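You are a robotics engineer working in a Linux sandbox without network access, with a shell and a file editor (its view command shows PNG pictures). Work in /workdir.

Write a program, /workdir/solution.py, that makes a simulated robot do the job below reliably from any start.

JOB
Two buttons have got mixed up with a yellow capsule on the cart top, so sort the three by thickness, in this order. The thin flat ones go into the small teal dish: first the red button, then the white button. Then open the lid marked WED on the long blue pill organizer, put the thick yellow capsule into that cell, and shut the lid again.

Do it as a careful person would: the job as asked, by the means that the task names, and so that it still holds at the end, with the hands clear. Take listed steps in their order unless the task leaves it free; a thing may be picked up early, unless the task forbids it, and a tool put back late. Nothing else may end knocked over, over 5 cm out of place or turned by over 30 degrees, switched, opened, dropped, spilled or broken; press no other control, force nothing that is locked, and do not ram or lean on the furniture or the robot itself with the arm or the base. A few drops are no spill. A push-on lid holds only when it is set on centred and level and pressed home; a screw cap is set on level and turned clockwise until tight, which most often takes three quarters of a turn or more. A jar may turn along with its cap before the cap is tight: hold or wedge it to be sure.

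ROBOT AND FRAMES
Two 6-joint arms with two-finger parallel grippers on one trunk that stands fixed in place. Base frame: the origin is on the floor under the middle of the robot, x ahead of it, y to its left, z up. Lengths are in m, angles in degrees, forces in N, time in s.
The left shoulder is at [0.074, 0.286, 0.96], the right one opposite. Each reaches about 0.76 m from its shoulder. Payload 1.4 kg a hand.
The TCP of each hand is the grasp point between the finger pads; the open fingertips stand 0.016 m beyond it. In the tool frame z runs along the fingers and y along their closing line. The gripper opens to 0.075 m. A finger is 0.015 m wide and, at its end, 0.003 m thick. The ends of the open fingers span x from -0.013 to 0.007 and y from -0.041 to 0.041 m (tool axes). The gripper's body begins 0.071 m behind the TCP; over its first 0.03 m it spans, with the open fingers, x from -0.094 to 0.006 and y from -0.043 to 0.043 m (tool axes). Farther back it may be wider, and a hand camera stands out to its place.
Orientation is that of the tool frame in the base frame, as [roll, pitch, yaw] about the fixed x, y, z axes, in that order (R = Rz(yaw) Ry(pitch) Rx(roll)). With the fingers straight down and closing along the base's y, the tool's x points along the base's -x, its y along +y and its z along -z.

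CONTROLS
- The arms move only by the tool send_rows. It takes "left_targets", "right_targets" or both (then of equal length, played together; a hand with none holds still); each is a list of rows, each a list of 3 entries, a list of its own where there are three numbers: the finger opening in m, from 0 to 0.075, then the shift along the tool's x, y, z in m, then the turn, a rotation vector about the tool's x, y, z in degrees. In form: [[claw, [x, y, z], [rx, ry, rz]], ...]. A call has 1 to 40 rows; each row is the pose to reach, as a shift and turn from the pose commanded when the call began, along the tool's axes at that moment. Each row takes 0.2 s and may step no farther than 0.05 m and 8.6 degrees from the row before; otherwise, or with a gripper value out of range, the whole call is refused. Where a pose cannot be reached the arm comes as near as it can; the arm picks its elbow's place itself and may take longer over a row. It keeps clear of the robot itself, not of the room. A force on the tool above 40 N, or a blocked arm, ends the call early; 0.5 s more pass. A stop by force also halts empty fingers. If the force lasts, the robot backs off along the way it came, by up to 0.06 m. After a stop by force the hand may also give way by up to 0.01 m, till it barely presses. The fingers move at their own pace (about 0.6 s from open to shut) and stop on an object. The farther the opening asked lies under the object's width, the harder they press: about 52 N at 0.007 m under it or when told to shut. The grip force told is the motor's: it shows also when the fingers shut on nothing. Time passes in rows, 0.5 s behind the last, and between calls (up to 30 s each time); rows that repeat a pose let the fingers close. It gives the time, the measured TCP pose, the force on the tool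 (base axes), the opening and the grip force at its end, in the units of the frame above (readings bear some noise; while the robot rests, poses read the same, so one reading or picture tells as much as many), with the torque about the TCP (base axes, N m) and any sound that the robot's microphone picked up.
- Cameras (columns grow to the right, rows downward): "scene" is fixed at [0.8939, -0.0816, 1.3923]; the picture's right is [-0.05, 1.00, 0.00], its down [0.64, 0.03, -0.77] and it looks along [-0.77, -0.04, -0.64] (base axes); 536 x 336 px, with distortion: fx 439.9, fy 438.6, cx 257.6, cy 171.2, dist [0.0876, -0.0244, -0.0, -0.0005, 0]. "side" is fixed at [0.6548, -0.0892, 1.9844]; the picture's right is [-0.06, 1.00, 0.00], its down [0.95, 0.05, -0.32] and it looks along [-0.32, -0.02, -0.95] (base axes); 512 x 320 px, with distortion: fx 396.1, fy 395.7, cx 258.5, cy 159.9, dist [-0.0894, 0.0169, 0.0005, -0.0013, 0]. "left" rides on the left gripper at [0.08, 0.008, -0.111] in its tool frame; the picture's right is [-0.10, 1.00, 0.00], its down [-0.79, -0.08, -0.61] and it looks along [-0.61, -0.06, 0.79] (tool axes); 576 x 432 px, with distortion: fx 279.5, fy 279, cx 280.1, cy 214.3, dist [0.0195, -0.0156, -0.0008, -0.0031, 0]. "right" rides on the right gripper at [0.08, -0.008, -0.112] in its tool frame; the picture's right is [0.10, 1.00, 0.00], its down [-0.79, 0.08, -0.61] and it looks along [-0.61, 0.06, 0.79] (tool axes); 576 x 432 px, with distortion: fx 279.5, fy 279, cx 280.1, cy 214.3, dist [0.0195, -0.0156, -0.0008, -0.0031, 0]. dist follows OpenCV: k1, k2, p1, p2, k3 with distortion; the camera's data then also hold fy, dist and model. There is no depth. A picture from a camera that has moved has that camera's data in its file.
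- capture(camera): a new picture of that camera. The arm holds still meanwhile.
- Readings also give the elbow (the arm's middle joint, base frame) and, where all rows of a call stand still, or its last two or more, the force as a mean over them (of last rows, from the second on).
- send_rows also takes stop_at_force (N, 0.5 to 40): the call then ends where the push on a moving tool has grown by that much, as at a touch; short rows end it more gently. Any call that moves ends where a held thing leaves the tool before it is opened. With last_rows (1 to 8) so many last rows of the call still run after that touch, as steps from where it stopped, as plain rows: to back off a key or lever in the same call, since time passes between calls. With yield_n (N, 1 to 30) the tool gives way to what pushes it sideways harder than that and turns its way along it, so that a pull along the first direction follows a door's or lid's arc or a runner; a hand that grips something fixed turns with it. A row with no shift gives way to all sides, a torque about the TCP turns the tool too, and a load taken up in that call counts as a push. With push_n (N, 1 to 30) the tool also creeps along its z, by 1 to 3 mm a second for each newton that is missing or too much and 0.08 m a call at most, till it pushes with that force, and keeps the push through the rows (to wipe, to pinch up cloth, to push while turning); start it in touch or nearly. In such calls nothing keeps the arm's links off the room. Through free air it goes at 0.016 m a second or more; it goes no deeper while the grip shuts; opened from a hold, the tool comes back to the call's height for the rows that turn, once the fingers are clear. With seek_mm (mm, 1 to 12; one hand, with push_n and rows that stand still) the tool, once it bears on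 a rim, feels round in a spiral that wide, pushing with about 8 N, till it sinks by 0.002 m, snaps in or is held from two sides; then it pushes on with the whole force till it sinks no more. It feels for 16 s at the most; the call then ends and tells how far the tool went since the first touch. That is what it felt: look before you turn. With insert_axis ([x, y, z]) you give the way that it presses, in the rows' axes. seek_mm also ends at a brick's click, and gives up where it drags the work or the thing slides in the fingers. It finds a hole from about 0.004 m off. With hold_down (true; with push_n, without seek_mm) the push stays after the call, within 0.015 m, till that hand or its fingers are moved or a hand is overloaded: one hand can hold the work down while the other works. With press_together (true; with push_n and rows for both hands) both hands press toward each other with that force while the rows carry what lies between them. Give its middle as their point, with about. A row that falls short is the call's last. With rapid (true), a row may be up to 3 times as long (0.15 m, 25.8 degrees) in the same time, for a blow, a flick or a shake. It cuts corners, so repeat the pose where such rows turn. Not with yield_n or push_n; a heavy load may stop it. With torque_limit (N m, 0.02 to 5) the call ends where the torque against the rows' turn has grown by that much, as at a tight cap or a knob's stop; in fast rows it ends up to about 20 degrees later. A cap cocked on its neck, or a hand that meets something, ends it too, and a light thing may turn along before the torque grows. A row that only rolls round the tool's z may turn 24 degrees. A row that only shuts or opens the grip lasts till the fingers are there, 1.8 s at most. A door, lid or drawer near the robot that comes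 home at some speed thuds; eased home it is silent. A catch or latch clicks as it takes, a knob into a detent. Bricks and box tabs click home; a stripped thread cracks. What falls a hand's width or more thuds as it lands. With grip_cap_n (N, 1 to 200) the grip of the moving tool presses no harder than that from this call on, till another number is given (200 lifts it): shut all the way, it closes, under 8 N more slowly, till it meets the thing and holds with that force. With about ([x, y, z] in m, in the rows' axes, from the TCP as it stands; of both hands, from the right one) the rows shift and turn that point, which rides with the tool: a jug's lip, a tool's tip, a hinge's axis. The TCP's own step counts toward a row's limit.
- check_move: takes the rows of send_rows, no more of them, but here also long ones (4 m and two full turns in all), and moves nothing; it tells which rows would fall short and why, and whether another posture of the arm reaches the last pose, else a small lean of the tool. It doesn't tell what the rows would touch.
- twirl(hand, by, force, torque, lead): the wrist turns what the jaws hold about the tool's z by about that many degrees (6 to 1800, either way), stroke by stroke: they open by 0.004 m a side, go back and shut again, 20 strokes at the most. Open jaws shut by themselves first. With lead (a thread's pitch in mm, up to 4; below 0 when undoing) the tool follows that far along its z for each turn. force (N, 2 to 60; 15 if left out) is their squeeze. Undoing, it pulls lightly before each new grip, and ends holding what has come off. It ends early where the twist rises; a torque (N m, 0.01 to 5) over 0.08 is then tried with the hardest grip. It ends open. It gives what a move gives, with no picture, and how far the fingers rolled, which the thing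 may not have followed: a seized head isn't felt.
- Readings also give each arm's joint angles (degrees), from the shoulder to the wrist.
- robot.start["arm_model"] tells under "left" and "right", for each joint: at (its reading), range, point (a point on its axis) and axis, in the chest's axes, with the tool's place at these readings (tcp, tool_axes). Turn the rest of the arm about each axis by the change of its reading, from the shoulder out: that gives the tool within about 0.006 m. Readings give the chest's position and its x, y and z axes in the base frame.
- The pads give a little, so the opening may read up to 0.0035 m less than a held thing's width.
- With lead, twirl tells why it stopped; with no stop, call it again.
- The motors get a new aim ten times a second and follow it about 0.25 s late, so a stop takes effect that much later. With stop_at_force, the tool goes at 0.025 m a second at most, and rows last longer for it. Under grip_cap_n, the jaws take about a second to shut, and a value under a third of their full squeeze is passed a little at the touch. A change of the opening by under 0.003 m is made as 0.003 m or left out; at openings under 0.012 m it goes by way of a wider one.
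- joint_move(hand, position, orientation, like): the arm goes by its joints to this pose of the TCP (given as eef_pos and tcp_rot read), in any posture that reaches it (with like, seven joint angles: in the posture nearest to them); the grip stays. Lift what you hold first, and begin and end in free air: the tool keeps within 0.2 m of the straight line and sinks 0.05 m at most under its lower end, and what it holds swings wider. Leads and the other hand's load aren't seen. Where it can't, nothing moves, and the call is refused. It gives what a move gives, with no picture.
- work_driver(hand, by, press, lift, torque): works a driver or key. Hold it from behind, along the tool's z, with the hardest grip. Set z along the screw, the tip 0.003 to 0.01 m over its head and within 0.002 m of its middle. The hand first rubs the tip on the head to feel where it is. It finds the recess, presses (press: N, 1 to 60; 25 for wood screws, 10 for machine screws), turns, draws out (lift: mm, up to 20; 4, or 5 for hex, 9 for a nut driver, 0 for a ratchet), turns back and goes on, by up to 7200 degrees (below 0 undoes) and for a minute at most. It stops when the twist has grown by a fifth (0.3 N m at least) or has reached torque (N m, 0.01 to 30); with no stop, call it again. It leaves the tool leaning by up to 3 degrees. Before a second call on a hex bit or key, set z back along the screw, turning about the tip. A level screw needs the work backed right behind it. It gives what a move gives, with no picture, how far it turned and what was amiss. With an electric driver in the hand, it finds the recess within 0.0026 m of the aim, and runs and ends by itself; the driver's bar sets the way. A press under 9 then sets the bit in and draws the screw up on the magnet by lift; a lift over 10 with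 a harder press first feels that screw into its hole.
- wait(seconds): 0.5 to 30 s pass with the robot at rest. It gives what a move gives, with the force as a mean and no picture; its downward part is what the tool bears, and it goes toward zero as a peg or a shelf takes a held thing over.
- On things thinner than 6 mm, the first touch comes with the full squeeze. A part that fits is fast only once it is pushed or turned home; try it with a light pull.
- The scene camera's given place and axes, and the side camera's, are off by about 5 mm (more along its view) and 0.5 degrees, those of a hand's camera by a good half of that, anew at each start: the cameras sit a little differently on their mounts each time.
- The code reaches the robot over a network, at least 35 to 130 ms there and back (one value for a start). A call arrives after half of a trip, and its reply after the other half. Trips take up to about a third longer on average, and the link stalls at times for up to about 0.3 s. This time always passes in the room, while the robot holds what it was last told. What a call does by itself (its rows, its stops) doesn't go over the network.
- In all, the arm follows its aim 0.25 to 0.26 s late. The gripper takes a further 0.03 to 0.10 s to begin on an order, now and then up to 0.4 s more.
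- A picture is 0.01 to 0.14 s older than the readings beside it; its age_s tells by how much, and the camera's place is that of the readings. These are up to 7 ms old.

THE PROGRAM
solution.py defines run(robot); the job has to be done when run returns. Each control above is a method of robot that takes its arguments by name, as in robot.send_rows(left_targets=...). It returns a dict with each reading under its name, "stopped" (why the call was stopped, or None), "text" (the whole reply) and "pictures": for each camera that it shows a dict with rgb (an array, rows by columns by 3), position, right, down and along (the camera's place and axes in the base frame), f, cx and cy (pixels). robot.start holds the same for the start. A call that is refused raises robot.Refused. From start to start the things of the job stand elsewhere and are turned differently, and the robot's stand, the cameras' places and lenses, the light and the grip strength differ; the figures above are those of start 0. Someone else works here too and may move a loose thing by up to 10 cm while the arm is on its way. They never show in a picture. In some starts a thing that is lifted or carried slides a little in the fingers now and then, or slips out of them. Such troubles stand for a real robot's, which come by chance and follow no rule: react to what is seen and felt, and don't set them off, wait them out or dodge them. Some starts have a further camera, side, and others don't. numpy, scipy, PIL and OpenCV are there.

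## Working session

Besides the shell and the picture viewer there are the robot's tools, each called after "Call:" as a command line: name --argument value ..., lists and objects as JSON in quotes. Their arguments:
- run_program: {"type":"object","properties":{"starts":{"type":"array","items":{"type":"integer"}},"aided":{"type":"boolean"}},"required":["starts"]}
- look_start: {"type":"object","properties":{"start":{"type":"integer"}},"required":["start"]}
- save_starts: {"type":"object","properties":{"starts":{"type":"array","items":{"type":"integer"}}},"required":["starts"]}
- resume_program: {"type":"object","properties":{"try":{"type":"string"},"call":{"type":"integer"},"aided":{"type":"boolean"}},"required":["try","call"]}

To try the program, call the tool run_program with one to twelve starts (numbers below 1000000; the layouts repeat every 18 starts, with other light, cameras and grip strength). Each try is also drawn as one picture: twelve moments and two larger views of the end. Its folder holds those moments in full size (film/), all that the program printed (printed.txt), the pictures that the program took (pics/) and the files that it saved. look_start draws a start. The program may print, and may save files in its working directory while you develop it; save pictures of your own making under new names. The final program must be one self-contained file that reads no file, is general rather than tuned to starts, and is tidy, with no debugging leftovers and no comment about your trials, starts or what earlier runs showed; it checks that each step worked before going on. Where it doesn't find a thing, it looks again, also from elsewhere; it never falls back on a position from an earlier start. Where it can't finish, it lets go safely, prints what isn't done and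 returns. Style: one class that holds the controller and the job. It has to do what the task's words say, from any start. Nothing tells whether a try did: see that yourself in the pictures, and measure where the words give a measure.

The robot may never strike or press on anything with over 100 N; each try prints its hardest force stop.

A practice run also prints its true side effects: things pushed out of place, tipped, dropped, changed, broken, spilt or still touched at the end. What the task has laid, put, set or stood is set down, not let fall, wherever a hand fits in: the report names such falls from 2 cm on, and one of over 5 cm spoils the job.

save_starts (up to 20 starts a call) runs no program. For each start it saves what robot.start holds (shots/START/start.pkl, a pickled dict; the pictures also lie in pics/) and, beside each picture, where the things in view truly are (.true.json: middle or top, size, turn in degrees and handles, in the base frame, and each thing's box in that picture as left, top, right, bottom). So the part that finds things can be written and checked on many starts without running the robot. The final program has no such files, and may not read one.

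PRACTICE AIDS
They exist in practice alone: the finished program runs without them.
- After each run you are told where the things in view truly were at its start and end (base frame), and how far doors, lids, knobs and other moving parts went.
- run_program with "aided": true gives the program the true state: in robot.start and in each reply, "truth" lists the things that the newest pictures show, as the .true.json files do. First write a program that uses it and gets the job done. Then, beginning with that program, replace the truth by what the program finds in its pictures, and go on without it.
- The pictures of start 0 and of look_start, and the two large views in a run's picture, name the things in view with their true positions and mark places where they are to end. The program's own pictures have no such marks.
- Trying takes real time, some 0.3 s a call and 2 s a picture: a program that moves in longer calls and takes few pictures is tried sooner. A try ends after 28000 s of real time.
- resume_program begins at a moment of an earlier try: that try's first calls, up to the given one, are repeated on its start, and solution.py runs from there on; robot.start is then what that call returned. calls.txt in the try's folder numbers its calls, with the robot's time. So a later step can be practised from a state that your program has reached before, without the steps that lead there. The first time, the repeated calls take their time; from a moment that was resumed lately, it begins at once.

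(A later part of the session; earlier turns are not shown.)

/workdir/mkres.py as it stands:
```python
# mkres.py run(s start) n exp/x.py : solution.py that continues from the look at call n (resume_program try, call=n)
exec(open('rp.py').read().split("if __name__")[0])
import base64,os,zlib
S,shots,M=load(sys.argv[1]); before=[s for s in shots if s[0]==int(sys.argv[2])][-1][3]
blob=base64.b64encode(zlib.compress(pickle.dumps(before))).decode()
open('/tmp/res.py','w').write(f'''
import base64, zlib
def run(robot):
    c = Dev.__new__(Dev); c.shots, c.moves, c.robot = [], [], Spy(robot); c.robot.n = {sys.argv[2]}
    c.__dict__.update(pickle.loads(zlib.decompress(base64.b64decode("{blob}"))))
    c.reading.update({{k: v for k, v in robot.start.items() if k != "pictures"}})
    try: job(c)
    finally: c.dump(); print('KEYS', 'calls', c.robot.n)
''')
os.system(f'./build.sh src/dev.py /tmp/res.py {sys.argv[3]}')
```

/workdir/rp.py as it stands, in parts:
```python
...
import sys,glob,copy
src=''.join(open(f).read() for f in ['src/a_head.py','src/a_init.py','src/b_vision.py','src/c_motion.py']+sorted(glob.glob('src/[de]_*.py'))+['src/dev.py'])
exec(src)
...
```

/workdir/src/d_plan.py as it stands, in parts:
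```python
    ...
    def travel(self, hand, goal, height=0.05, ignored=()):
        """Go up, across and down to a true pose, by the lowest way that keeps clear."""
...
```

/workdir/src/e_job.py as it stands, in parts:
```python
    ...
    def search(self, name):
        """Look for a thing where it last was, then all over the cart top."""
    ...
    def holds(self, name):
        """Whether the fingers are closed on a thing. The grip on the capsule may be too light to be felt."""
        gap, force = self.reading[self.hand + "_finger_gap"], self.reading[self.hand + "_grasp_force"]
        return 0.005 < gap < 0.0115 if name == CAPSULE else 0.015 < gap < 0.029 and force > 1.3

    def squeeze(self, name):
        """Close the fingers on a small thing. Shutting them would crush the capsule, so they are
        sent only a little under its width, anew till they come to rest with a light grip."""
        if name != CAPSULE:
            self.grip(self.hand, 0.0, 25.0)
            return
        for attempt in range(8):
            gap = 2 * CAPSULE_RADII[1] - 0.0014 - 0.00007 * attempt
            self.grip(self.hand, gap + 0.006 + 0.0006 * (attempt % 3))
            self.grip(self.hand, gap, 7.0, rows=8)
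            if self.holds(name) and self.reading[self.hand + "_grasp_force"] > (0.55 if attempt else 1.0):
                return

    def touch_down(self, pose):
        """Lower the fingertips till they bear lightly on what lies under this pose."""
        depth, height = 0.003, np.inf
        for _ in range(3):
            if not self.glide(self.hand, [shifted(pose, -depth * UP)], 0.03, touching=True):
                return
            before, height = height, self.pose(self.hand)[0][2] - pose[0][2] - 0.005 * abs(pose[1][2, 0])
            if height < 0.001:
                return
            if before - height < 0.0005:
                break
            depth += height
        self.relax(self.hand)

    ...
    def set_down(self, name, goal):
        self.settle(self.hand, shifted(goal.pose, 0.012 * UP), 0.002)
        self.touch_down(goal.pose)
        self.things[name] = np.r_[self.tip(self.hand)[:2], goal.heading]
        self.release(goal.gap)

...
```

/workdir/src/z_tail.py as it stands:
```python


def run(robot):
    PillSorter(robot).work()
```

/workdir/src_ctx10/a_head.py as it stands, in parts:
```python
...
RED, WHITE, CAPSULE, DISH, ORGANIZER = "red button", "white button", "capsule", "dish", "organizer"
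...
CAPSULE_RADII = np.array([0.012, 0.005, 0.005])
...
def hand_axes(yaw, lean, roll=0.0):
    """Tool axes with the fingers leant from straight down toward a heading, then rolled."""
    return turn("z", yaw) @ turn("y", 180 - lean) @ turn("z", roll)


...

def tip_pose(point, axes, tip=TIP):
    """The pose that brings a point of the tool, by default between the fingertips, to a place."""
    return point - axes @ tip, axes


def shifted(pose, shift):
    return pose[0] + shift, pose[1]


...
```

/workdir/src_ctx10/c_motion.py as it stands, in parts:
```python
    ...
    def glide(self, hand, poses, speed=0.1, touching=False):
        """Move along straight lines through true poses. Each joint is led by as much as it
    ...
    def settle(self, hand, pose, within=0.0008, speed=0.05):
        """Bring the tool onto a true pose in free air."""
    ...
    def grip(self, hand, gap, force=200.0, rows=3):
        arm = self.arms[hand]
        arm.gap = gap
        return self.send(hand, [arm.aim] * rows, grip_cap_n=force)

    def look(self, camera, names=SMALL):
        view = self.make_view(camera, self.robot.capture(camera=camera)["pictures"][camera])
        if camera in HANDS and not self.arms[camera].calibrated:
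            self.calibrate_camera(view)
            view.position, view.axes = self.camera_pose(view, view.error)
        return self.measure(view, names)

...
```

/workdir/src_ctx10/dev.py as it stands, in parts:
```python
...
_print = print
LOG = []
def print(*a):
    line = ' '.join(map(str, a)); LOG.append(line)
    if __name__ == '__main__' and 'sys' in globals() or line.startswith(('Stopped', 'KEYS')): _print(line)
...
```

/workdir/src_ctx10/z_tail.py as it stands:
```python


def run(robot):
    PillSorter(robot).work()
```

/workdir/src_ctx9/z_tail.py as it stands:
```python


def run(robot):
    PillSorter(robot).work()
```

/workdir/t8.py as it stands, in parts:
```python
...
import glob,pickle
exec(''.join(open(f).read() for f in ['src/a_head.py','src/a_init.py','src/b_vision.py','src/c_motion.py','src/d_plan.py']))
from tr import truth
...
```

View /workdir/view/a.png

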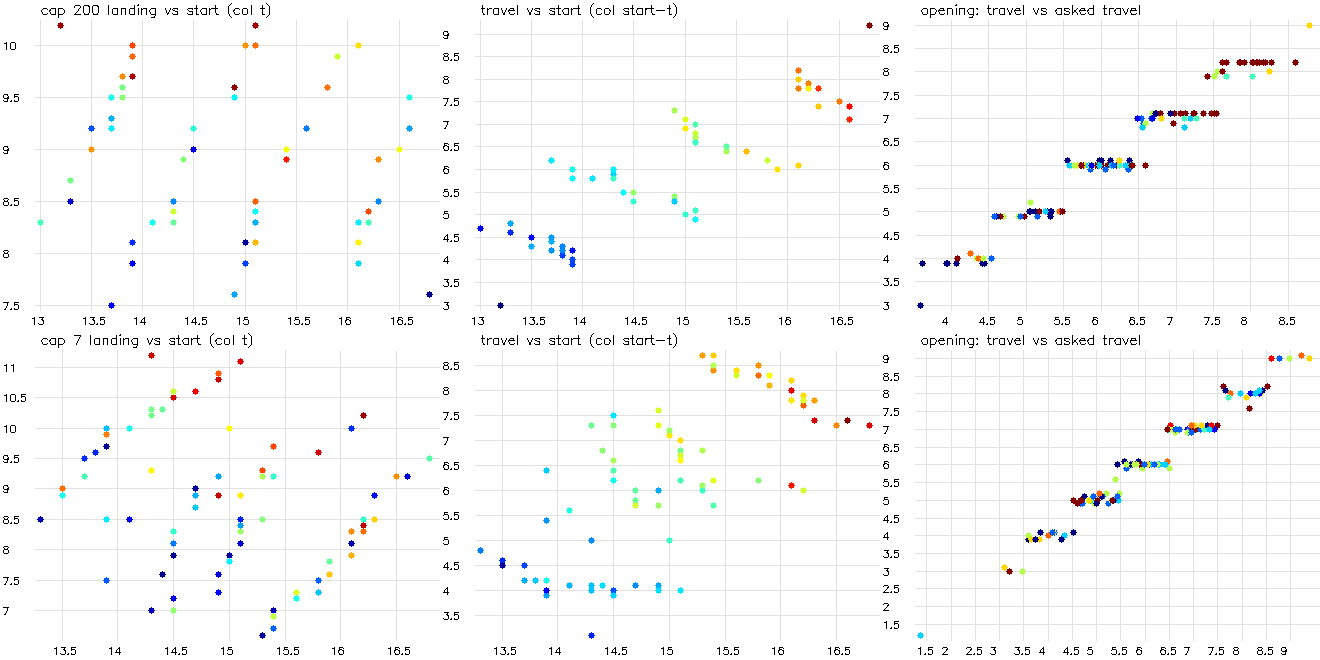

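```bash
cd /workdir && cat > solution.py <<'EOF'
import numpy as np
def run(robot):
    now = [robot.start['time_s']]
    rng = np.random.default_rng(2)
    def g(gap, cap=200.0, rows=1):
        r = robot.send_rows(left_targets=[[gap, [0,0,0], [0,0,0]]] * rows, grip_cap_n=cap)
        dt, now[0] = r['time_s'] - now[0], r['time_s']
        return round(r['left_finger_gap'] * 1000, 1), r['left_grasp_force'], round(dt, 1), '!' if r['stopped'] else ''
    def size():
        r = robot.capture(camera='left'); now[0] = r['time_s']
        return [(t.get('size'), t['centre']) for t in r['truth'] if t['name'].endswith('capsule')]
    first = size(); print(first); bad = 0
    for k in range(24):
        o = g(rng.uniform(13, 18) / 1000); z0 = size()
        s = g(0.0088); z1 = size()
        e = g(0.0088, rows=3)
        print(o[0], '' if z0 == first else z0, s, '' if z1 == z0 else z1, e)
        first = z1
        bad += e[0] + e[1] / 4.5 < 9.0
        if bad > 2: break
    g(0.02); print(size())
EOF
```

```text
(no output)
```

Call:
resume_program --try "035_start19" --call 121 --aided true

```text
start 19: the program crashed; ended at 293 s after 1 calls; force stops 0; side effects: none; picture: runs/052_start19/film.png
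truly, at the start (base frame, m): coat button middle [0.393, 0.035, 0.802], turned 26.0 degrees; pill dish middle [0.548, -0.111, 0.81], turned 45.0 degrees; coat button middle [0.356, -0.113, 0.802], turned -94.0 degrees; morning pill organizer wednesday lid middle [0.465, 0.106, 0.826], turned to -0.0 degrees (shut 0.0, open 110.0); fish oil capsule middle [0.385, 0.109, 0.805], turned -159.0 degrees; morning pill organizer wednesday cell top [0.47, 0.106, 0.804], turned -90.0 degrees; microwave power dial middle [0.383, 0.37, 1.04], turned to 180.0 degrees (shut 0.0, open 180.0); morning pill organizer tuesday lid middle [0.465, 0.142, 0.826], turned to -0.0 degrees (shut 0.0, open 110.0); morning pill organizer monday lid middle [0.465, 0.177, 0.826], turned to -0.0 degrees (shut 0.0, open 110.0); microwave timer middle [0.383, 0.37, 0.93], turned to 0.0 degrees (shut 0.0, open 200.0); morning pill organizer sunday lid middle [0.465, 0.213, 0.826], turned to -0.0 degrees (shut 0.0, open 110.0); morning pill organizer thursday lid middle [0.465, 0.07, 0.826], turned to -0.0 degrees (shut 0.0, open 110.0); morning pill organizer middle [0.47, 0.106, 0.812], turned -90.0 degrees; morning pill organizer friday lid middle [0.465, 0.034, 0.826], turned to -0.0 degrees (shut 0.0, open 110.0); morning pill organizer saturday lid middle [0.465, -0.001, 0.826], turned to -0.0 degrees (shut 0.0, open 110.0); cart leaf bracket middle [0.339, 0.384, 0.733], turned to 0.0 degrees (shut 0.0, open 90.0)
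truly, at the end (base frame, m): coat button middle [0.573, -0.111, 0.807], turned 26.0 degrees; pill dish middle [0.549, -0.111, 0.81], turned 45.0 degrees; coat button middle [0.537, -0.11, 0.807], turned -99.0 degrees; morning pill organizer wednesday lid middle [0.512, 0.105, 0.855], turned to 110.0 degrees (shut 0.0, open 110.0); fish oil capsule middle [0.385, 0.109, 0.805], turned -159.0 degrees; morning pill organizer wednesday cell top [0.475, 0.106, 0.804], turned -92.0 degrees; morning pill organizer middle [0.475, 0.106, 0.812], turned -92.0 degrees; morning pill organizer thursday lid middle [0.469, 0.07, 0.826], turned to -0.0 degrees (shut 0.0, open 110.0); morning pill organizer tuesday lid middle [0.471, 0.142, 0.826], turned to -0.0 degrees (shut 0.0, open 110.0); morning pill organizer friday lid middle [0.468, 0.035, 0.826], turned to -0.0 degrees (shut 0.0, open 110.0); morning pill organizer monday lid middle [0.472, 0.178, 0.826], turned to -0.0 degrees (shut 0.0, open 110.0); morning pill organizer saturday lid middle [0.467, -0.001, 0.826], turned to -0.0 degrees (shut 0.0, open 110.0); morning pill organizer sunday lid middle [0.473, 0.213, 0.826], turned to -0.0 degrees (shut 0.0, open 110.0); microwave timer middle [0.383, 0.37, 0.93], turned to 0.0 degrees (shut 0.0, open 200.0); cart leaf bracket middle [0.339, 0.384, 0.733], turned to 0.0 degrees (shut 0.0, open 90.0); microwave power dial middle [0.383, 0.37, 1.04], turned to 180.0 degrees (shut 0.0, open 180.0)
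truly, parts that move: morning pill organizer wednesday lid turns from 0 (shut) to 110 (open) degrees: -0 at the start, -0 to 110 on the way, 110 at the end; microwave power dial turns from 0 (shut) to 180 (open) degrees: 180 at the start, 180 to 180 on the way, 180 at the end; morning pill organizer tuesday lid turns from 0 (shut) to 110 (open) degrees: -0 at the start, -0 to -0 on the way, -0 at the end; morning pill organizer monday lid turns from 0 (shut) to 110 (open) degrees: -0 at the start, -0 to -0 on the way, -0 at the end; microwave timer turns from 0 (shut) to 200 (open) degrees: 0 at the start, 0 to 0 on the way, 0 at the end; morning pill organizer sunday lid turns from 0 (shut) to 110 (open) degrees: -0 at the start, -0 to -0 on the way, -0 at the end; morning pill organizer thursday lid turns from 0 (shut) to 110 (open) degrees: -0 at the start, -0 to -0 on the way, -0 at the end; morning pill organizer friday lid turns from 0 (shut) to 110 (open) degrees: -0 at the start, -0 to -0 on the way, -0 at the end
Traceback (most recent call last):
  File "solution.py", line 12, in run
    first = size(); print(first); bad = 0
  File "solution.py", line 10, in size
    r = robot.capture(camera='left'); now[0] = r['time_s']
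                                               ~^^^^^^^^^^
KeyError: 'time_s'
```

```bash
cd /workdir && sed -i "s/r = robot.capture(camera='left'); now\[0\] = r\['time_s'\]/r = robot.capture(camera='left')/; s/for t in r\['truth'\] if/for t in r.get('truth') or [] if/" solution.py && grep -n "capture\|truth" solution.py
```

```text
10:        r = robot.capture(camera='left')
11:        return [(t.get('size'), t['centre']) for t in r.get('truth') or [] if t['name'].endswith('capsule')]
```

Call:
resume_program --try "035_start19" --call 121 --aided true

```text
start 19: the program ran to its end; ended at 325 s after 53 calls; force stops 0; side effects: none; picture: runs/053_start19/film.png
truly, at the start (base frame, m): coat button middle [0.393, 0.035, 0.802], turned 26.0 degrees; pill dish middle [0.548, -0.111, 0.81], turned 45.0 degrees; coat button middle [0.356, -0.113, 0.802], turned -94.0 degrees; morning pill organizer wednesday lid middle [0.465, 0.106, 0.826], turned to -0.0 degrees (shut 0.0, open 110.0); fish oil capsule middle [0.385, 0.109, 0.805], turned -159.0 degrees; morning pill organizer wednesday cell top [0.47, 0.106, 0.804], turned -90.0 degrees; microwave power dial middle [0.383, 0.37, 1.04], turned to 180.0 degrees (shut 0.0, open 180.0); morning pill organizer tuesday lid middle [0.465, 0.142, 0.826], turned to -0.0 degrees (shut 0.0, open 110.0); morning pill organizer monday lid middle [0.465, 0.177, 0.826], turned to -0.0 degrees (shut 0.0, open 110.0); microwave timer middle [0.383, 0.37, 0.93], turned to 0.0 degrees (shut 0.0, open 200.0); morning pill organizer sunday lid middle [0.465, 0.213, 0.826], turned to -0.0 degrees (shut 0.0, open 110.0); morning pill organizer thursday lid middle [0.465, 0.07, 0.826], turned to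 -0.0 degrees (shut 0.0, open 110.0); morning pill organizer middle [0.47, 0.106, 0.812], turned -90.0 degrees; morning pill organizer friday lid middle [0.465, 0.034, 0.826], turned to -0.0 degrees (shut 0.0, open 110.0); morning pill organizer saturday lid middle [0.465, -0.001, 0.826], turned to -0.0 degrees (shut 0.0, open 110.0); cart leaf bracket middle [0.339, 0.384, 0.733], turned to 0.0 degrees (shut 0.0, open 90.0)
truly, at the end (base frame, m): coat button middle [0.573, -0.111, 0.807], turned 26.0 degrees; pill dish middle [0.549, -0.111, 0.81], turned 45.0 degrees; coat button middle [0.537, -0.11, 0.807], turned -99.0 degrees; morning pill organizer wednesday lid middle [0.512, 0.105, 0.855], turned to 110.0 degrees (shut 0.0, open 110.0); fish oil capsule middle [0.384, 0.11, 0.805], turned -158.0 degrees; morning pill organizer wednesday cell top [0.475, 0.106, 0.804], turned -92.0 degrees; morning pill organizer middle [0.475, 0.106, 0.812], turned -92.0 degrees; morning pill organizer tuesday lid middle [0.471, 0.142, 0.826], turned to -0.0 degrees (shut 0.0, open 110.0); morning pill organizer thursday lid middle [0.469, 0.07, 0.826], turned to -0.0 degrees (shut 0.0, open 110.0); morning pill organizer monday lid middle [0.472, 0.178, 0.826], turned to -0.0 degrees (shut 0.0, open 110.0); morning pill organizer friday lid middle [0.468, 0.035, 0.826], turned to -0.0 degrees (shut 0.0, open 110.0); morning pill organizer sunday lid middle [0.473, 0.213, 0.826], turned to -0.0 degrees (shut 0.0, open 110.0); morning pill organizer saturday lid middle [0.467, -0.001, 0.826], turned to -0.0 degrees (shut 0.0, open 110.0); microwave timer middle [0.383, 0.37, 0.93], turned to 0.0 degrees (shut 0.0, open 200.0); cart leaf bracket middle [0.339, 0.384, 0.733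], turned to 0.0 degrees (shut 0.0, open 90.0); microwave power dial middle [0.383, 0.37, 1.04], turned to 180.0 degrees (shut 0.0, open 180.0)
truly, parts that move: morning pill organizer wednesday lid turns from 0 (shut) to 110 (open) degrees: -0 at the start, -0 to 110 on the way, 110 at the end; microwave power dial turns from 0 (shut) to 180 (open) degrees: 180 at the start, 180 to 180 on the way, 180 at the end; morning pill organizer tuesday lid turns from 0 (shut) to 110 (open) degrees: -0 at the start, -0 to -0 on the way, -0 at the end; morning pill organizer monday lid turns from 0 (shut) to 110 (open) degrees: -0 at the start, -0 to -0 on the way, -0 at the end; microwave timer turns from 0 (shut) to 200 (open) degrees: 0 at the start, 0 to 0 on the way, 0 at the end; morning pill organizer sunday lid turns from 0 (shut) to 110 (open) degrees: -0 at the start, -0 to -0 on the way, -0 at the end; morning pill organizer thursday lid turns from 0 (shut) to 110 (open) degrees: -0 at the start, -0 to -0 on the way, -0 at the end; morning pill organizer friday lid turns from 0 (shut) to 110 (open) degrees: -0 at the start, -0 to -0 on the way, -0 at the end
[([0.024, 0.01, 0.01], [0.385, 0.109, 0.805])]
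14.4  (9.2, 2.3, 1.0, '') [([0.024, 0.01, 0.01], [0.385, 0.108, 0.805])] (9.2, 1.9, 1.3, '')
14.3 [([0.024, 0.01, 0.01], [0.386, 0.108, 0.805])] (8.9, 2.7, 1.0, '') [([0.024, 0.01, 0.01], [0.385, 0.108, 0.805])] (8.9, 2.2, 1.3, '')
16.8  (9.5, 0.1, 1.7, '')  (9.5, 0.1, 1.2, '')
13.3  (8.9, 0.1, 1.0, '') [([0.024, 0.01, 0.01], [0.385, 0.109, 0.805])] (8.9, 0.1, 1.2, '')
15.9  (9.7, 0.0, 1.0, '')  (9.7, 0.0, 1.2, '')
16.6  (9.5, 0.0, 1.0, '')  (9.5, 0.1, 1.3, '')
14.4  (8.9, 0.0, 1.2, '')  (8.9, 0.1, 1.2, '')
12.9  (9.7, 0.2, 1.0, '')  (9.7, 0.0, 1.2, '')
14.9  (9.5, 0.0, 1.0, '')  (9.5, 0.1, 1.2, '')
16.3  (8.9, 0.1, 1.0, '') [([0.024, 0.01, 0.01], [0.384, 0.111, 0.805])] (8.9, 0.0, 1.2, '')
[([0.024, 0.01, 0.01], [0.384, 0.11, 0.805])]
```

```bash
cd /workdir && python3 - <<'EOF'
import cv2,glob,numpy as np
P=sorted(glob.glob('runs/053_start19/pics/*left.png')); print([p[-12:] for p in P])
ims=[]
for p in P[:12]:
    a=cv2.imread(p)[145:215,245:315]; a=(255*(a/255)**0.6).astype(np.uint8); a=cv2.resize(a,None,fx=4.8,fy=4.8,interpolation=cv2.INTER_CUBIC)
    cv2.putText(a,p.split('/')[-1],(4,20),0,0.6,(0,255,255),2); ims.append(a)
while len(ims)%4: ims.append(ims[0]*0)
cv2.imwrite('view/a.png',np.vstack([np.hstack(ims[i:i+4]) for i in range(0,len(ims),4)]))
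EOF
```

```text
['155_left.png', '157_left.png', '159_left.png', '162_left.png', '164_left.png', '167_left.png', '169_left.png', '172_left.png', '174_left.png', '177_left.png', '180_left.png', '183_left.png', '185_left.png', '188_left.png', '190_left.png', '193_left.png', '195_left.png', '198_left.png', '200_left.png', '203_left.png', '205_left.png', '209_left.png']
```

View /workdir/view/a.png

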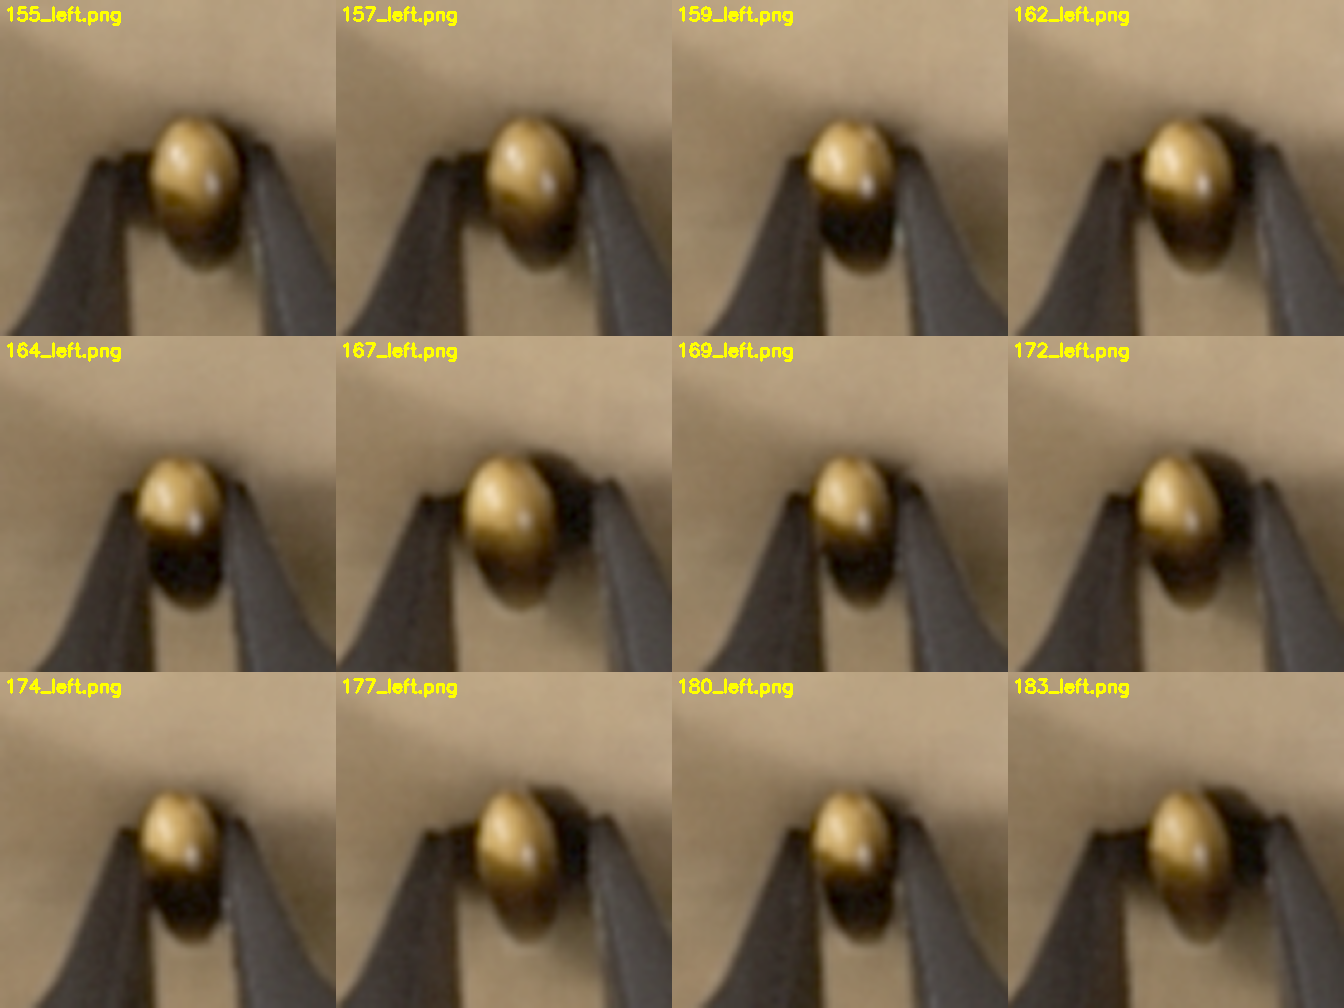

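```bash
cd /workdir && cat > solution.py <<'EOF'
import numpy as np
def run(robot):
    now = [robot.start['time_s']]
    rng = np.random.default_rng(2)
    def g(gap, cap=200.0, rows=1):
        r = robot.send_rows(left_targets=[[gap, [0,0,0], [0,0,0]]] * rows, grip_cap_n=cap)
        dt, now[0] = r['time_s'] - now[0], r['time_s']
        return round(r['left_finger_gap'] * 1000, 1), r['left_grasp_force'], round(dt, 1), '!' if r['stopped'] else ''
    bad = 0; line = []
    for k in range(70):
        o = g(rng.uniform(13, 18) / 1000, rows=3)
        u = 8.75 + (o[0] - 8.75) % 1
        t = u + 0.3; t = min(t, 10 - 2.1 * (10 - t))
        s = g(t / 1000)
        e = g(t / 1000, rows=3)
        line.append(f"{o[0]}>{s[0]}/{s[1]}" + (f"/{s[2]}s" if s[2] > 1.05 else '') + s[3] + (f">{e[0]}" if abs(e[0] - s[0]) > 0.2 else ''))
        bad += e[0] + e[1] / 4.5 < 9.0
        if bad > 2: break
    print(' '.join(line))
EOF
```

```text
(no output)
```

Call:
resume_program --try "035_start19" --call 121

```text
start 19: the program ran to its end; ended at 529 s after 210 calls; force stops 0; side effects: capsule1 is still touched; picture: runs/054_start19/film.png
truly, at the start (base frame, m): coat button middle [0.393, 0.035, 0.802], turned 26.0 degrees; pill dish middle [0.548, -0.111, 0.81], turned 45.0 degrees; coat button middle [0.356, -0.113, 0.802], turned -94.0 degrees; morning pill organizer wednesday lid middle [0.465, 0.106, 0.826], turned to -0.0 degrees (shut 0.0, open 110.0); fish oil capsule middle [0.385, 0.109, 0.805], turned -159.0 degrees; morning pill organizer wednesday cell top [0.47, 0.106, 0.804], turned -90.0 degrees; microwave power dial middle [0.383, 0.37, 1.04], turned to 180.0 degrees (shut 0.0, open 180.0); morning pill organizer tuesday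 lid middle [0.465, 0.142, 0.826], turned to -0.0 degrees (shut 0.0, open 110.0); morning pill organizer monday lid middle [0.465, 0.177, 0.826], turned to -0.0 degrees (shut 0.0, open 110.0); microwave timer middle [0.383, 0.37, 0.93], turned to 0.0 degrees (shut 0.0, open 200.0); morning pill organizer sunday lid middle [0.465, 0.213, 0.826], turned to -0.0 degrees (shut 0.0, open 110.0); morning pill organizer thursday lid middle [0.465, 0.07, 0.826], turned to -0.0 degrees (shut 0.0, open 110.0); morning pill organizer middle [0.47, 0.106, 0.812], turned -90.0 degrees; morning pill organizer friday lid middle [0.465, 0.034, 0.826], turned to -0.0 degrees (shut 0.0, open 110.0); morning pill organizer saturday lid middle [0.465, -0.001, 0.826], turned to -0.0 degrees (shut 0.0, open 110.0); cart leaf bracket middle [0.339, 0.384, 0.733], turned to 0.0 degrees (shut 0.0, open 90.0)
truly, at the end (base frame, m): coat button middle [0.573, -0.111, 0.807], turned 26.0 degrees; pill dish middle [0.549, -0.111, 0.81], turned 45.0 degrees; coat button middle [0.537, -0.11, 0.807], turned -99.0 degrees; morning pill organizer wednesday lid middle [0.512, 0.105, 0.855], turned to 110.0 degrees (shut 0.0, open 110.0); fish oil capsule middle [0.384, 0.109, 0.805], turned -161.0 degrees; morning pill organizer wednesday cell top [0.475, 0.106, 0.804], turned -92.0 degrees; morning pill organizer middle [0.475, 0.106, 0.812], turned -92.0 degrees; morning pill organizer thursday lid middle [0.469, 0.07, 0.826], turned to -0.0 degrees (shut 0.0, open 110.0); morning pill organizer tuesday lid middle [0.471, 0.142, 0.826], turned to -0.0 degrees (shut 0.0, open 110.0); morning pill organizer friday lid middle [0.468, 0.035, 0.826], turned to -0.0 degrees (shut 0.0, open 110.0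); morning pill organizer monday lid middle [0.472, 0.178, 0.826], turned to -0.0 degrees (shut 0.0, open 110.0); morning pill organizer saturday lid middle [0.467, -0.001, 0.826], turned to -0.0 degrees (shut 0.0, open 110.0); morning pill organizer sunday lid middle [0.473, 0.213, 0.826], turned to -0.0 degrees (shut 0.0, open 110.0); microwave timer middle [0.383, 0.37, 0.93], turned to 0.0 degrees (shut 0.0, open 200.0); cart leaf bracket middle [0.339, 0.384, 0.733], turned to 0.0 degrees (shut 0.0, open 90.0); microwave power dial middle [0.383, 0.37, 1.04], turned to 180.0 degrees (shut 0.0, open 180.0)
truly, parts that move: morning pill organizer wednesday lid turns from 0 (shut) to 110 (open) degrees: -0 at the start, -0 to 110 on the way, 110 at the end; microwave power dial turns from 0 (shut) to 180 (open) degrees: 180 at the start, 180 to 180 on the way, 180 at the end; morning pill organizer tuesday lid turns from 0 (shut) to 110 (open) degrees: -0 at the start, -0 to -0 on the way, -0 at the end; morning pill organizer monday lid turns from 0 (shut) to 110 (open) degrees: -0 at the start, -0 to -0 on the way, -0 at the end; microwave timer turns from 0 (shut) to 200 (open) degrees: 0 at the start, 0 to 0 on the way, 0 at the end; morning pill organizer sunday lid turns from 0 (shut) to 110 (open) degrees: -0 at the start, -0 to -0 on the way, -0 at the end; morning pill organizer thursday lid turns from 0 (shut) to 110 (open) degrees: -0 at the start, -0 to -0 on the way, -0 at the end; morning pill organizer friday lid turns from 0 (shut) to 110 (open) degrees: -0 at the start, -0 to -0 on the way, -0 at the end
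14.4>9.2/2.3 14.3>8.9/2.6 16.9>8.5/3.9 13.7>9.5/1.5 16.3>9.2/0.9 16.2>8.9/3.0 13.8>8.5/4.5 13.5>9.3/0.8/1.3s 14.3>9.0/2.2 16.1>8.7/3.9 15.8>8.4/4.9 13.3>9.2/1.0 15.1>8.9/2.9 16.8>8.5/4.6 15.4>9.3/1.8 16.3>9.0/2.9 18.0>8.5/3.9 16.6>9.5/0.9 14.5>9.2/1.3 14.3>8.9/2.3/1.1s 14.9>8.5/3.7 15.4>9.3/1.0 17.3>9.0/1.7 16.9>8.5/3.6 14.5>9.5/1.0 17.4>9.2/0.9 15.1>8.9/2.4 16.9>8.5/3.7 13.5>9.3/1.5/1.2s 13.3>9.2/2.3 14.1>8.7/3.3 17.7>9.6/1.2 16.6>9.5/1.3 17.4>9.2/2.3 16.1>8.9/3.1 14.9>8.5/4.9! 15.4>9.2/1.6/1.1s 16.2>9.0/2.3 16.9>8.5/3.8 15.6>9.5/1.2 17.4>9.2/1.6 16.2>8.9/2.5 16.9>8.5/3.9 15.6>9.5/0.7 16.3>9.2/2.1 15.1>8.9/3.2 15.8>8.5/4.3 14.5>9.2/1.4 13.2>8.9/2.2 12.9>8.5/3.9 16.6>9.5/1.2 15.4>9.2/2.4 17.1>8.9/2.8 16.8>8.5/4.3 14.5>9.3/1.8 18.3>9.0/2.0 16.1>8.5/3.2 16.6>9.5/1.0 15.4>9.2/1.9 14.3>8.9/2.7 13.9>8.5/4.4 13.7>9.5/1.1 16.3>9.2/2.1 13.0>8.9/3.1 12.7>9.7/0.5 16.6>9.6/0.6 13.7>9.5/1.0 15.4>9.2/1.9 15.1>8.9/2.9/1.3s 15.8>8.5/4.8
```

```bash
cd /workdir && python3 - <<'EOF'
s=open('src/e_job.py').read() if 'def squeeze' in open('src/e_job.py').read() else None
f='src/e_job.py' if s else 'src/d_plan.py'; s=open(f).read()
i=s.index('    def squeeze'); j=s.index('    def touch_down')
s=s[:i]+'''    def squeeze(self, name):
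        """Close the fingers on a small thing. Shutting them would crush the capsule, even with a
        capped grip, so they are sent only a little under its width, anew till they hold it lightly."""
        hand = self.hand
        if name != CAPSULE:
            self.grip(hand, 0.0, 25.0)
            return
        for attempt in range(8):
            self.grip(hand, 2 * CAPSULE_RADII[1] + 0.005)
            self.grip(hand, single_step(self.reading[hand + "_finger_gap"], 0.00875 - 0.0001 * max(attempt - 3, 0)))
            if self.holds(name) and self.reading[hand + "_grasp_force"] > (2.0 if attempt < 3 else 0.7):
                return

'''+s[j:]
open(f,'w').write(s)
f='src/a_head.py'; s=open(f).read()
s=s.replace('''def tip_pose(point''','''def single_step(gap, least):
    """An opening to ask for that the jaws reach from this gap in one step, without pressing on.
    They are driven by whole millimetres, here to just over the least, and go twice as far under 10 mm."""
    driven = least + (gap - least) % 0.001 + 0.0003
    return min(driven, 0.01 - 2.1 * (0.01 - driven))


def tip_pose(point''',1)
open(f,'w').write(s)
EOF
grep -n "== fill_cell" -A12 runs/048_start53/log.txt | cut -c1-200; grep -h "plan left {'name': 'capsule'" runs/04[478]*/log.txt | wc -l
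python3 - <<'EOF'
import glob,re,numpy as np
out=[]
for f in sorted(glob.glob('/workdir/runs/04[478]*/log.txt')):
    L=open(f).read().split('\n'); yaw=None; hs={}
    for l in L:
        m=re.search(r"AT fish oil capsule \[.*\] ([-\d.]+)",l)
        if m: yaw=float(m.group(1))
        m=re.search(r"plan (left|right) \{'name': 'capsule'.*'heading': ([-\d.]+), 'lean': ([-\d.]+)",l)
        if m: hs[m.group(1)]=(float(m.group(2)),yaw)
        m=re.search(r"(left|right) grip \(np.float64\(0.0086\), 7.0\) -> (\S+) (\S+)",l)
        if m: h,y=hs[m.group(1)]; out.append((f[14:25],round((h-y+90)%180-90),m.group(2),m.group(3)))
print(out)
EOF
```

```text
163:== fill_cell #113
164-== pick_up capsule #113
165-   plan left {'gap': 0.04, 'room': 0.102, 'merit': 12.0} lean 10 head 0
166-#114 t=279.9 left tip to [376. 102. 120.] miss [ 1.9 -0.7 -3.9] 0.5deg F [3.2, -2.6, 1.6] 
167-#115 look left err [-3.3  3.4  0.1  0.3 -2.  -0.5] A org[1.  5.4] dis[ 5.2 -4.6] red[ 4.5 -5.6] whi[ 4.1 -5.3] cap[ 0.9 -0.5]
168-   plan left {'name': 'capsule', 'gap': 0.034, 'heading': 3.496, 'lean': 36.0, 'room': 0.012, 'merit': 4.874} lean 36 head 3
169-   plan right {'name': 'capsule', 'gap': 0.034, 'heading': 3.496, 'lean': 36.0, 'room': 0.012, 'merit': 4.874} lean 36 head 3
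170-   plan left {'gap': 0.01, 'room': 0.057, 'merit': 5.4} lean 22 head -1
171-   plan right {'gap': 0.01, 'room': 0.057, 'merit': 5.4} lean 22 head -1
172-#116 left grip (0.034,) -> 0.0338 0.1 tip [-74.8  74.9 115.5] org [([0.452, 0.021, 0.812], -91.0, 0)] lid [105.2] 
173-#117 t=287.5 left tip to [395.8 101.9  45. ] miss [ 0.1  1.1 -1.8] 0.6deg F [-0.3, 0.3, 2.0] 
174-#118 look left err [-3.7  4.4  4.4  0.8 -0.3 -0.2] A org[0.1 6. ] red[  9.2 -10.7] cap[ 0.8 -0.3]
175-#119 t=291.1 left tip to [394.8 102.7  20. ] miss [-0.1 -0.4 -0.8] 0.5deg F [-0.1, -0.2, 1.6] 
23
[('044_start20', -15, '0.0085', '4.9'), ('044_start20', -2, '0.0088', '3.3'), ('044_start21', -14, '0.0085', '6.9'), ('044_start21', 0, '0.009', '2.9'), ('044_start22', 2, '0.0087', '3.0'), ('044_start23', -1, '0.0085', '5.0'), ('044_start24', -3, '0.0087', '3.9'), ('044_start25', 2, '0.0086', '2.8'), ('044_start26', 5, '0.0086', '4.9'), ('044_start29', -10, '0.009', '2.9'), ('044_start31', 1, '0.0086', '4.3'), ('044_start32', 0, '0.0088', '3.6'), ('044_start32', 0, '0.0088', '2.6'), ('044_start34', 0, '0.0094', '0.2'), ('044_start35', -13, '0.0082', '4.6'), ('047_start43', 9, '0.0088', '4.2'), ('047_start44', 18, '0.0086', '5.6'), ('047_start45', 1, '0.0089', '3.5'), ('047_start53', -27, '0.0089', '2.8'), ('048_start27', 1, '0.0089', '4.1'), ('048_start43', 4, '0.0088', '6.5'), ('048_start44', 19, '0.0086', '4.7'), ('048_start53', -30, '0.0089', '3.0')]
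```

```bash
cd /workdir && cat > exp/q1.py <<'EOF'
def job(c):
    h = 'left'; c.use(h); out = []
    for k, skew in enumerate([-30, -24, 36, -36, 24, -12, 12, -30, 36, -18, 0, 0, 18, -36]):
        c.search(CAPSULE) if k == 0 else c.look(h)
        yaw = c.things[CAPSULE][2]
        heading = (yaw + skew + 90) % 180 - 90
        axes = hand_axes(heading, 36 if k == 0 else 20)
        over = lambda z: tip_pose(np.r_[c.things[CAPSULE][:2], c.top + z], axes)
        c.grip(h, 0.034); c.travel(h, over(0.045))
        for z in (0.02, 0.01):
            c.look(h, [CAPSULE]); c.settle(h, over(z), 0.003 if z > 0.01 else 0.001)
        c.touch_down(over(0.0)); n = len(LOG)
        c.squeeze(CAPSULE)
        line = [l.split('-> ')[1].split(' tip')[0].replace(' ', '/') for l in LOG[n:] if ' grip ' in l]
        c.glide(h, [shifted(over(0.0), 0.03 * UP)], 0.05)
        _print(skew, round(heading), *line, 'air', c.reading['left_finger_gap'], c.reading['left_grasp_force'])
        c.set_down(CAPSULE, SimpleNamespace(pose=tip_pose(np.array([0.365, 0.1, c.top]), axes), heading=heading, gap=0.034))
EOF
python3 mkres.py 48s53 115 exp/q1.py && tail -3 solution.py | cut -c1-100
```

```text
        c.glide(h, [shifted(over(0.0), 0.03 * UP)], 0.05)
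        _print(skew, round(heading), *line, 'air', c.reading['left_finger_gap'], c.reading['left_gra
        c.set_down(CAPSULE, SimpleNamespace(pose=tip_pose(np.array([0.365, 0.1, c.top]), axes), head
```

Call:
resume_program --try "048_start53" --call 115

```text
start 53: the program ran to its end; ended at 702 s after 247 calls; force stops 0; side effects: none; picture: runs/055_start53/film.png
truly, at the start (base frame, m): coat button middle [0.39, 0.004, 0.802], turned 67.0 degrees; pill dish middle [0.568, -0.217, 0.81], turned 80.0 degrees; coat button middle [0.372, -0.065, 0.802], turned 68.0 degrees; morning pill organizer wednesday lid middle [0.444, 0.02, 0.826], turned to -0.0 degrees (shut 0.0, open 110.0); fish oil capsule middle [0.394, 0.097, 0.805], turned 33.0 degrees; morning pill organizer wednesday cell top [0.449, 0.02, 0.804], turned -90.0 degrees; microwave power dial middle [0.383, 0.32, 1.04], turned to 180.0 degrees (shut 0.0, open 180.0); microwave timer middle [0.383, 0.32, 0.93], turned to 0.0 degrees (shut 0.0, open 200.0); morning pill organizer sunday lid middle [0.444, 0.127, 0.826], turned to -0.0 degrees (shut 0.0, open 110.0); morning pill organizer monday lid middle [0.444, 0.091, 0.826], turned to -0.0 degrees (shut 0.0, open 110.0); morning pill organizer tuesday lid middle [0.444, 0.056, 0.826], turned to -0.0 degrees (shut 0.0, open 110.0); morning pill organizer saturday lid middle [0.444, -0.087, 0.826], turned to -0.0 degrees (shut 0.0, open 110.0); morning pill organizer friday lid middle [0.444, -0.052, 0.826], turned to -0.0 degrees (shut 0.0, open 110.0); morning pill organizer middle [0.449, 0.02, 0.812], turned -90.0 degrees; morning pill organizer thursday lid middle [0.444, -0.016, 0.826], turned to -0.0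 degrees (shut 0.0, open 110.0); cart leaf bracket middle [0.339, 0.334, 0.733], turned to 0.0 degrees (shut 0.0, open 90.0)
truly, at the end (base frame, m): coat button middle [0.59, -0.217, 0.807], turned 66.0 degrees; pill dish middle [0.568, -0.217, 0.81], turned 80.0 degrees; coat button middle [0.555, -0.218, 0.807], turned 68.0 degrees; morning pill organizer wednesday lid middle [0.486, 0.02, 0.856], turned to 105.2 degrees (shut 0.0, open 110.0); fish oil capsule middle [0.364, 0.101, 0.805], turned -43.0 degrees; morning pill organizer wednesday cell top [0.452, 0.021, 0.804], turned -91.0 degrees; morning pill organizer monday lid middle [0.447, 0.092, 0.826], turned to -0.0 degrees (shut 0.0, open 110.0); morning pill organizer sunday lid middle [0.448, 0.128, 0.826], turned to -0.0 degrees (shut 0.0, open 110.0); morning pill organizer tuesday lid middle [0.447, 0.056, 0.826], turned to -0.0 degrees (shut 0.0, open 110.0); morning pill organizer middle [0.452, 0.021, 0.812], turned -91.0 degrees; morning pill organizer thursday lid middle [0.446, -0.015, 0.826], turned to -0.0 degrees (shut 0.0, open 110.0); morning pill organizer friday lid middle [0.446, -0.051, 0.826], turned to -0.0 degrees (shut 0.0, open 110.0); morning pill organizer saturday lid middle [0.446, -0.086, 0.826], turned to -0.0 degrees (shut 0.0, open 110.0); cart leaf bracket middle [0.339, 0.334, 0.733], turned to 0.0 degrees (shut 0.0, open 90.0); microwave power dial middle [0.383, 0.32, 1.04], turned to 180.0 degrees (shut 0.0, open 180.0); cart drop leaf middle [0.315, 0.3, 0.539], turned to -0.0 degrees (shut 0.0, open 90.0)
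truly, parts that move: morning pill organizer wednesday lid turns from 0 (shut) to 110 (open) degrees: -0 at the start, -0 to 105.2 on the way, 105.2 at the end; microwave power dial turns from 0 (shut) to 180 (open) degrees: 180 at the start, 180 to 180 on the way, 180 at the end; microwave timer turns from 0 (shut) to 200 (open) degrees: 0 at the start, 0 to 0 on the way, 0 at the end; morning pill organizer sunday lid turns from 0 (shut) to 110 (open) degrees: -0 at the start, -0 to -0 on the way, -0 at the end; morning pill organizer monday lid turns from 0 (shut) to 110 (open) degrees: -0 at the start, -0 to -0 on the way, -0 at the end; morning pill organizer tuesday lid turns from 0 (shut) to 110 (open) degrees: -0 at the start, -0 to -0 on the way, -0 at the end; morning pill organizer saturday lid turns from 0 (shut) to 110 (open) degrees: -0 at the start, -0 to -0 on the way, -0 at the end; morning pill organizer friday lid turns from 0 (shut) to 110 (open) degrees: -0 at the start, -0 to -0 on the way, -0 at the end
-30 -2 0.0148/0.0 0.0086/4.7 air 0.0086 4.7
-24 -23 0.0148/1.2 0.0086/5.7 air 0.0085 4.8
36 14 0.0146/0.5 0.0096/1.6 0.0146/0.5 0.0095/2.0 0.0144/0.0 0.0092/2.3 air 0.0092 1.2
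-36 -26 0.0154/1.2 0.0094/3.1 air 0.0091 2.5
24 -7 0.0154/0.6 0.0091/2.0 0.015/0.0 0.0086/3.4 air 0.0086 3.1
-12 -16 0.0152/2.5 0.009/3.4 air 0.0089 2.5
12 -4 0.0154/2.8 0.0092/3.0 air 0.0091 2.0
-30 -41 0.0151/0.1 0.0088/2.9 air 0.0088 2.8
36 -10 0.0151/1.2 0.0089/3.5 air 0.0088 2.8
-18 -30 0.0152/2.4 0.0092/3.7 air 0.009 2.8
0 -25 0.015/0.5 0.0086/3.1 air 0.0086 3.7
0 -25 0.0148/0.8 0.0086/4.5 air 0.0085 4.3
18 -5 0.0145/0.1 0.0094/1.3 0.0154/0.1 0.009/2.4 air 0.009 2.7
-36 -46 0.015/0.0 0.0086/3.0 air 0.0086 3.0
KEYS calls 362
```

```bash
cd /workdir && cat build.sh && ./build.sh src/z_tail.py && cp solution.py final_v3.py && wc -l solution.py && awk 'length>120' solution.py | wc -l && python3 -c "import ast;ast.parse(open('solution.py').read())" && diff final_v2.py final_v3.py
```

```text
#!/bin/sh
# build.sh [tail files]: concatenates the parts into solution.py
cd /workdir; cat src/a_head.py src/a_init.py src/b_vision.py src/c_motion.py $(ls src/d_*.py src/e_*.py 2>/dev/null) "$@" > solution.py; python3 -c "import ast;ast.parse(open('solution.py').read())"
1361 solution.py
0
130a131,137
> def single_step(gap, least):
>     """An opening to ask for that the jaws reach from this gap in one step, without pressing on.
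>     They are driven by whole millimetres, here to just over the least, and go twice as far under 10 mm."""
>     driven = least + (gap - least) % 0.001 + 0.0003
>     return min(driven, 0.01 - 2.1 * (0.01 - driven))
> 
> 
994,995c1001,1003
<         """Close the fingers on a small thing. Shutting them would crush the capsule, so they are
<         sent only a little under its width, anew till they come to rest with a light grip."""
---
>         """Close the fingers on a small thing. Shutting them would crush the capsule, even with a
>         capped grip, so they are sent only a little under its width, anew till they hold it lightly."""
>         hand = self.hand
997c1005
<             self.grip(self.hand, 0.0, 25.0)
---
>             self.grip(hand, 0.0, 25.0)
1000,1003c1008,1010
<             gap = 2 * CAPSULE_RADII[1] - 0.0014 - 0.00007 * attempt
<             self.grip(self.hand, gap + 0.006 + 0.0006 * (attempt % 3))
<             self.grip(self.hand, gap, 7.0, rows=8)
<             if self.holds(name) and self.reading[self.hand + "_grasp_force"] > (0.55 if attempt else 1.0):
---
>             self.grip(hand, 2 * CAPSULE_RADII[1] + 0.005)
>             self.grip(hand, single_step(self.reading[hand + "_finger_gap"], 0.00875 - 0.0001 * max(attempt - 3, 0)))
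>             if self.holds(name) and self.reading[hand + "_grasp_force"] > (2.0 if attempt < 3 else 0.7):
```

```bash
cd /workdir && cat ver.py && cat summ.sh && ls runs | tail -30
```

```text
# ver.py RUN : per start, the look into the open cell and the last film frame -> view/a.png
import sys,glob,cv2,numpy as np
rows=[]
for d in sorted(glob.glob(f'runs/{sys.argv[1]}_start*'),key=lambda d:int(d.split('start')[1])):
    pics=sorted(glob.glob(d+'/pics/*.png')); film=sorted(glob.glob(d+'/film/*.png'))
    a=cv2.imread(pics[-2])[40:330,110:470]; a=(255*(a/255)**0.7).astype(np.uint8)
    b=cv2.imread(film[-1]); b=cv2.resize(b,(464,290),interpolation=cv2.INTER_AREA)
    im=np.hstack([a,b]); cv2.putText(im,d[5:],(4,20),0,0.7,(0,255,255),2); rows.append(im)
if len(rows)%2: rows.append(rows[0]*0)
cv2.imwrite('view/a.png',np.vstack([np.hstack(rows[i:i+2]) for i in range(0,len(rows),2)]))
#!/bin/sh
# summ.sh RUN : short digest of each start's log
for d in runs/$1_start*; do echo "--- $d: $(grep -c '== pick_up' $d/log.txt) picks, $(grep -c '== undo' $d/log.txt) catches, $(grep -c '== press_lid' $d/log.txt) presses"; grep -E " \| |NOT OK|Stopped|LID|FILLED|\('(thurs|tues|fri|mon)day" $d/log.txt | cut -c1-170 | sed 's/the commanded pose.*//' | head -${2:-12}; done
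046_start50
046_start51
046_start52
046_start53
047_start43
047_start44
047_start45
047_start53
048_start27
048_start43
048_start44
048_start53
049_start54
049_start55
049_start56
049_start57
049_start58
049_start59
049_start60
049_start61
049_start62
049_start63
049_start64
049_start65
050_start19
051_start19
052_start19
053_start19
054_start19
055_start53
```

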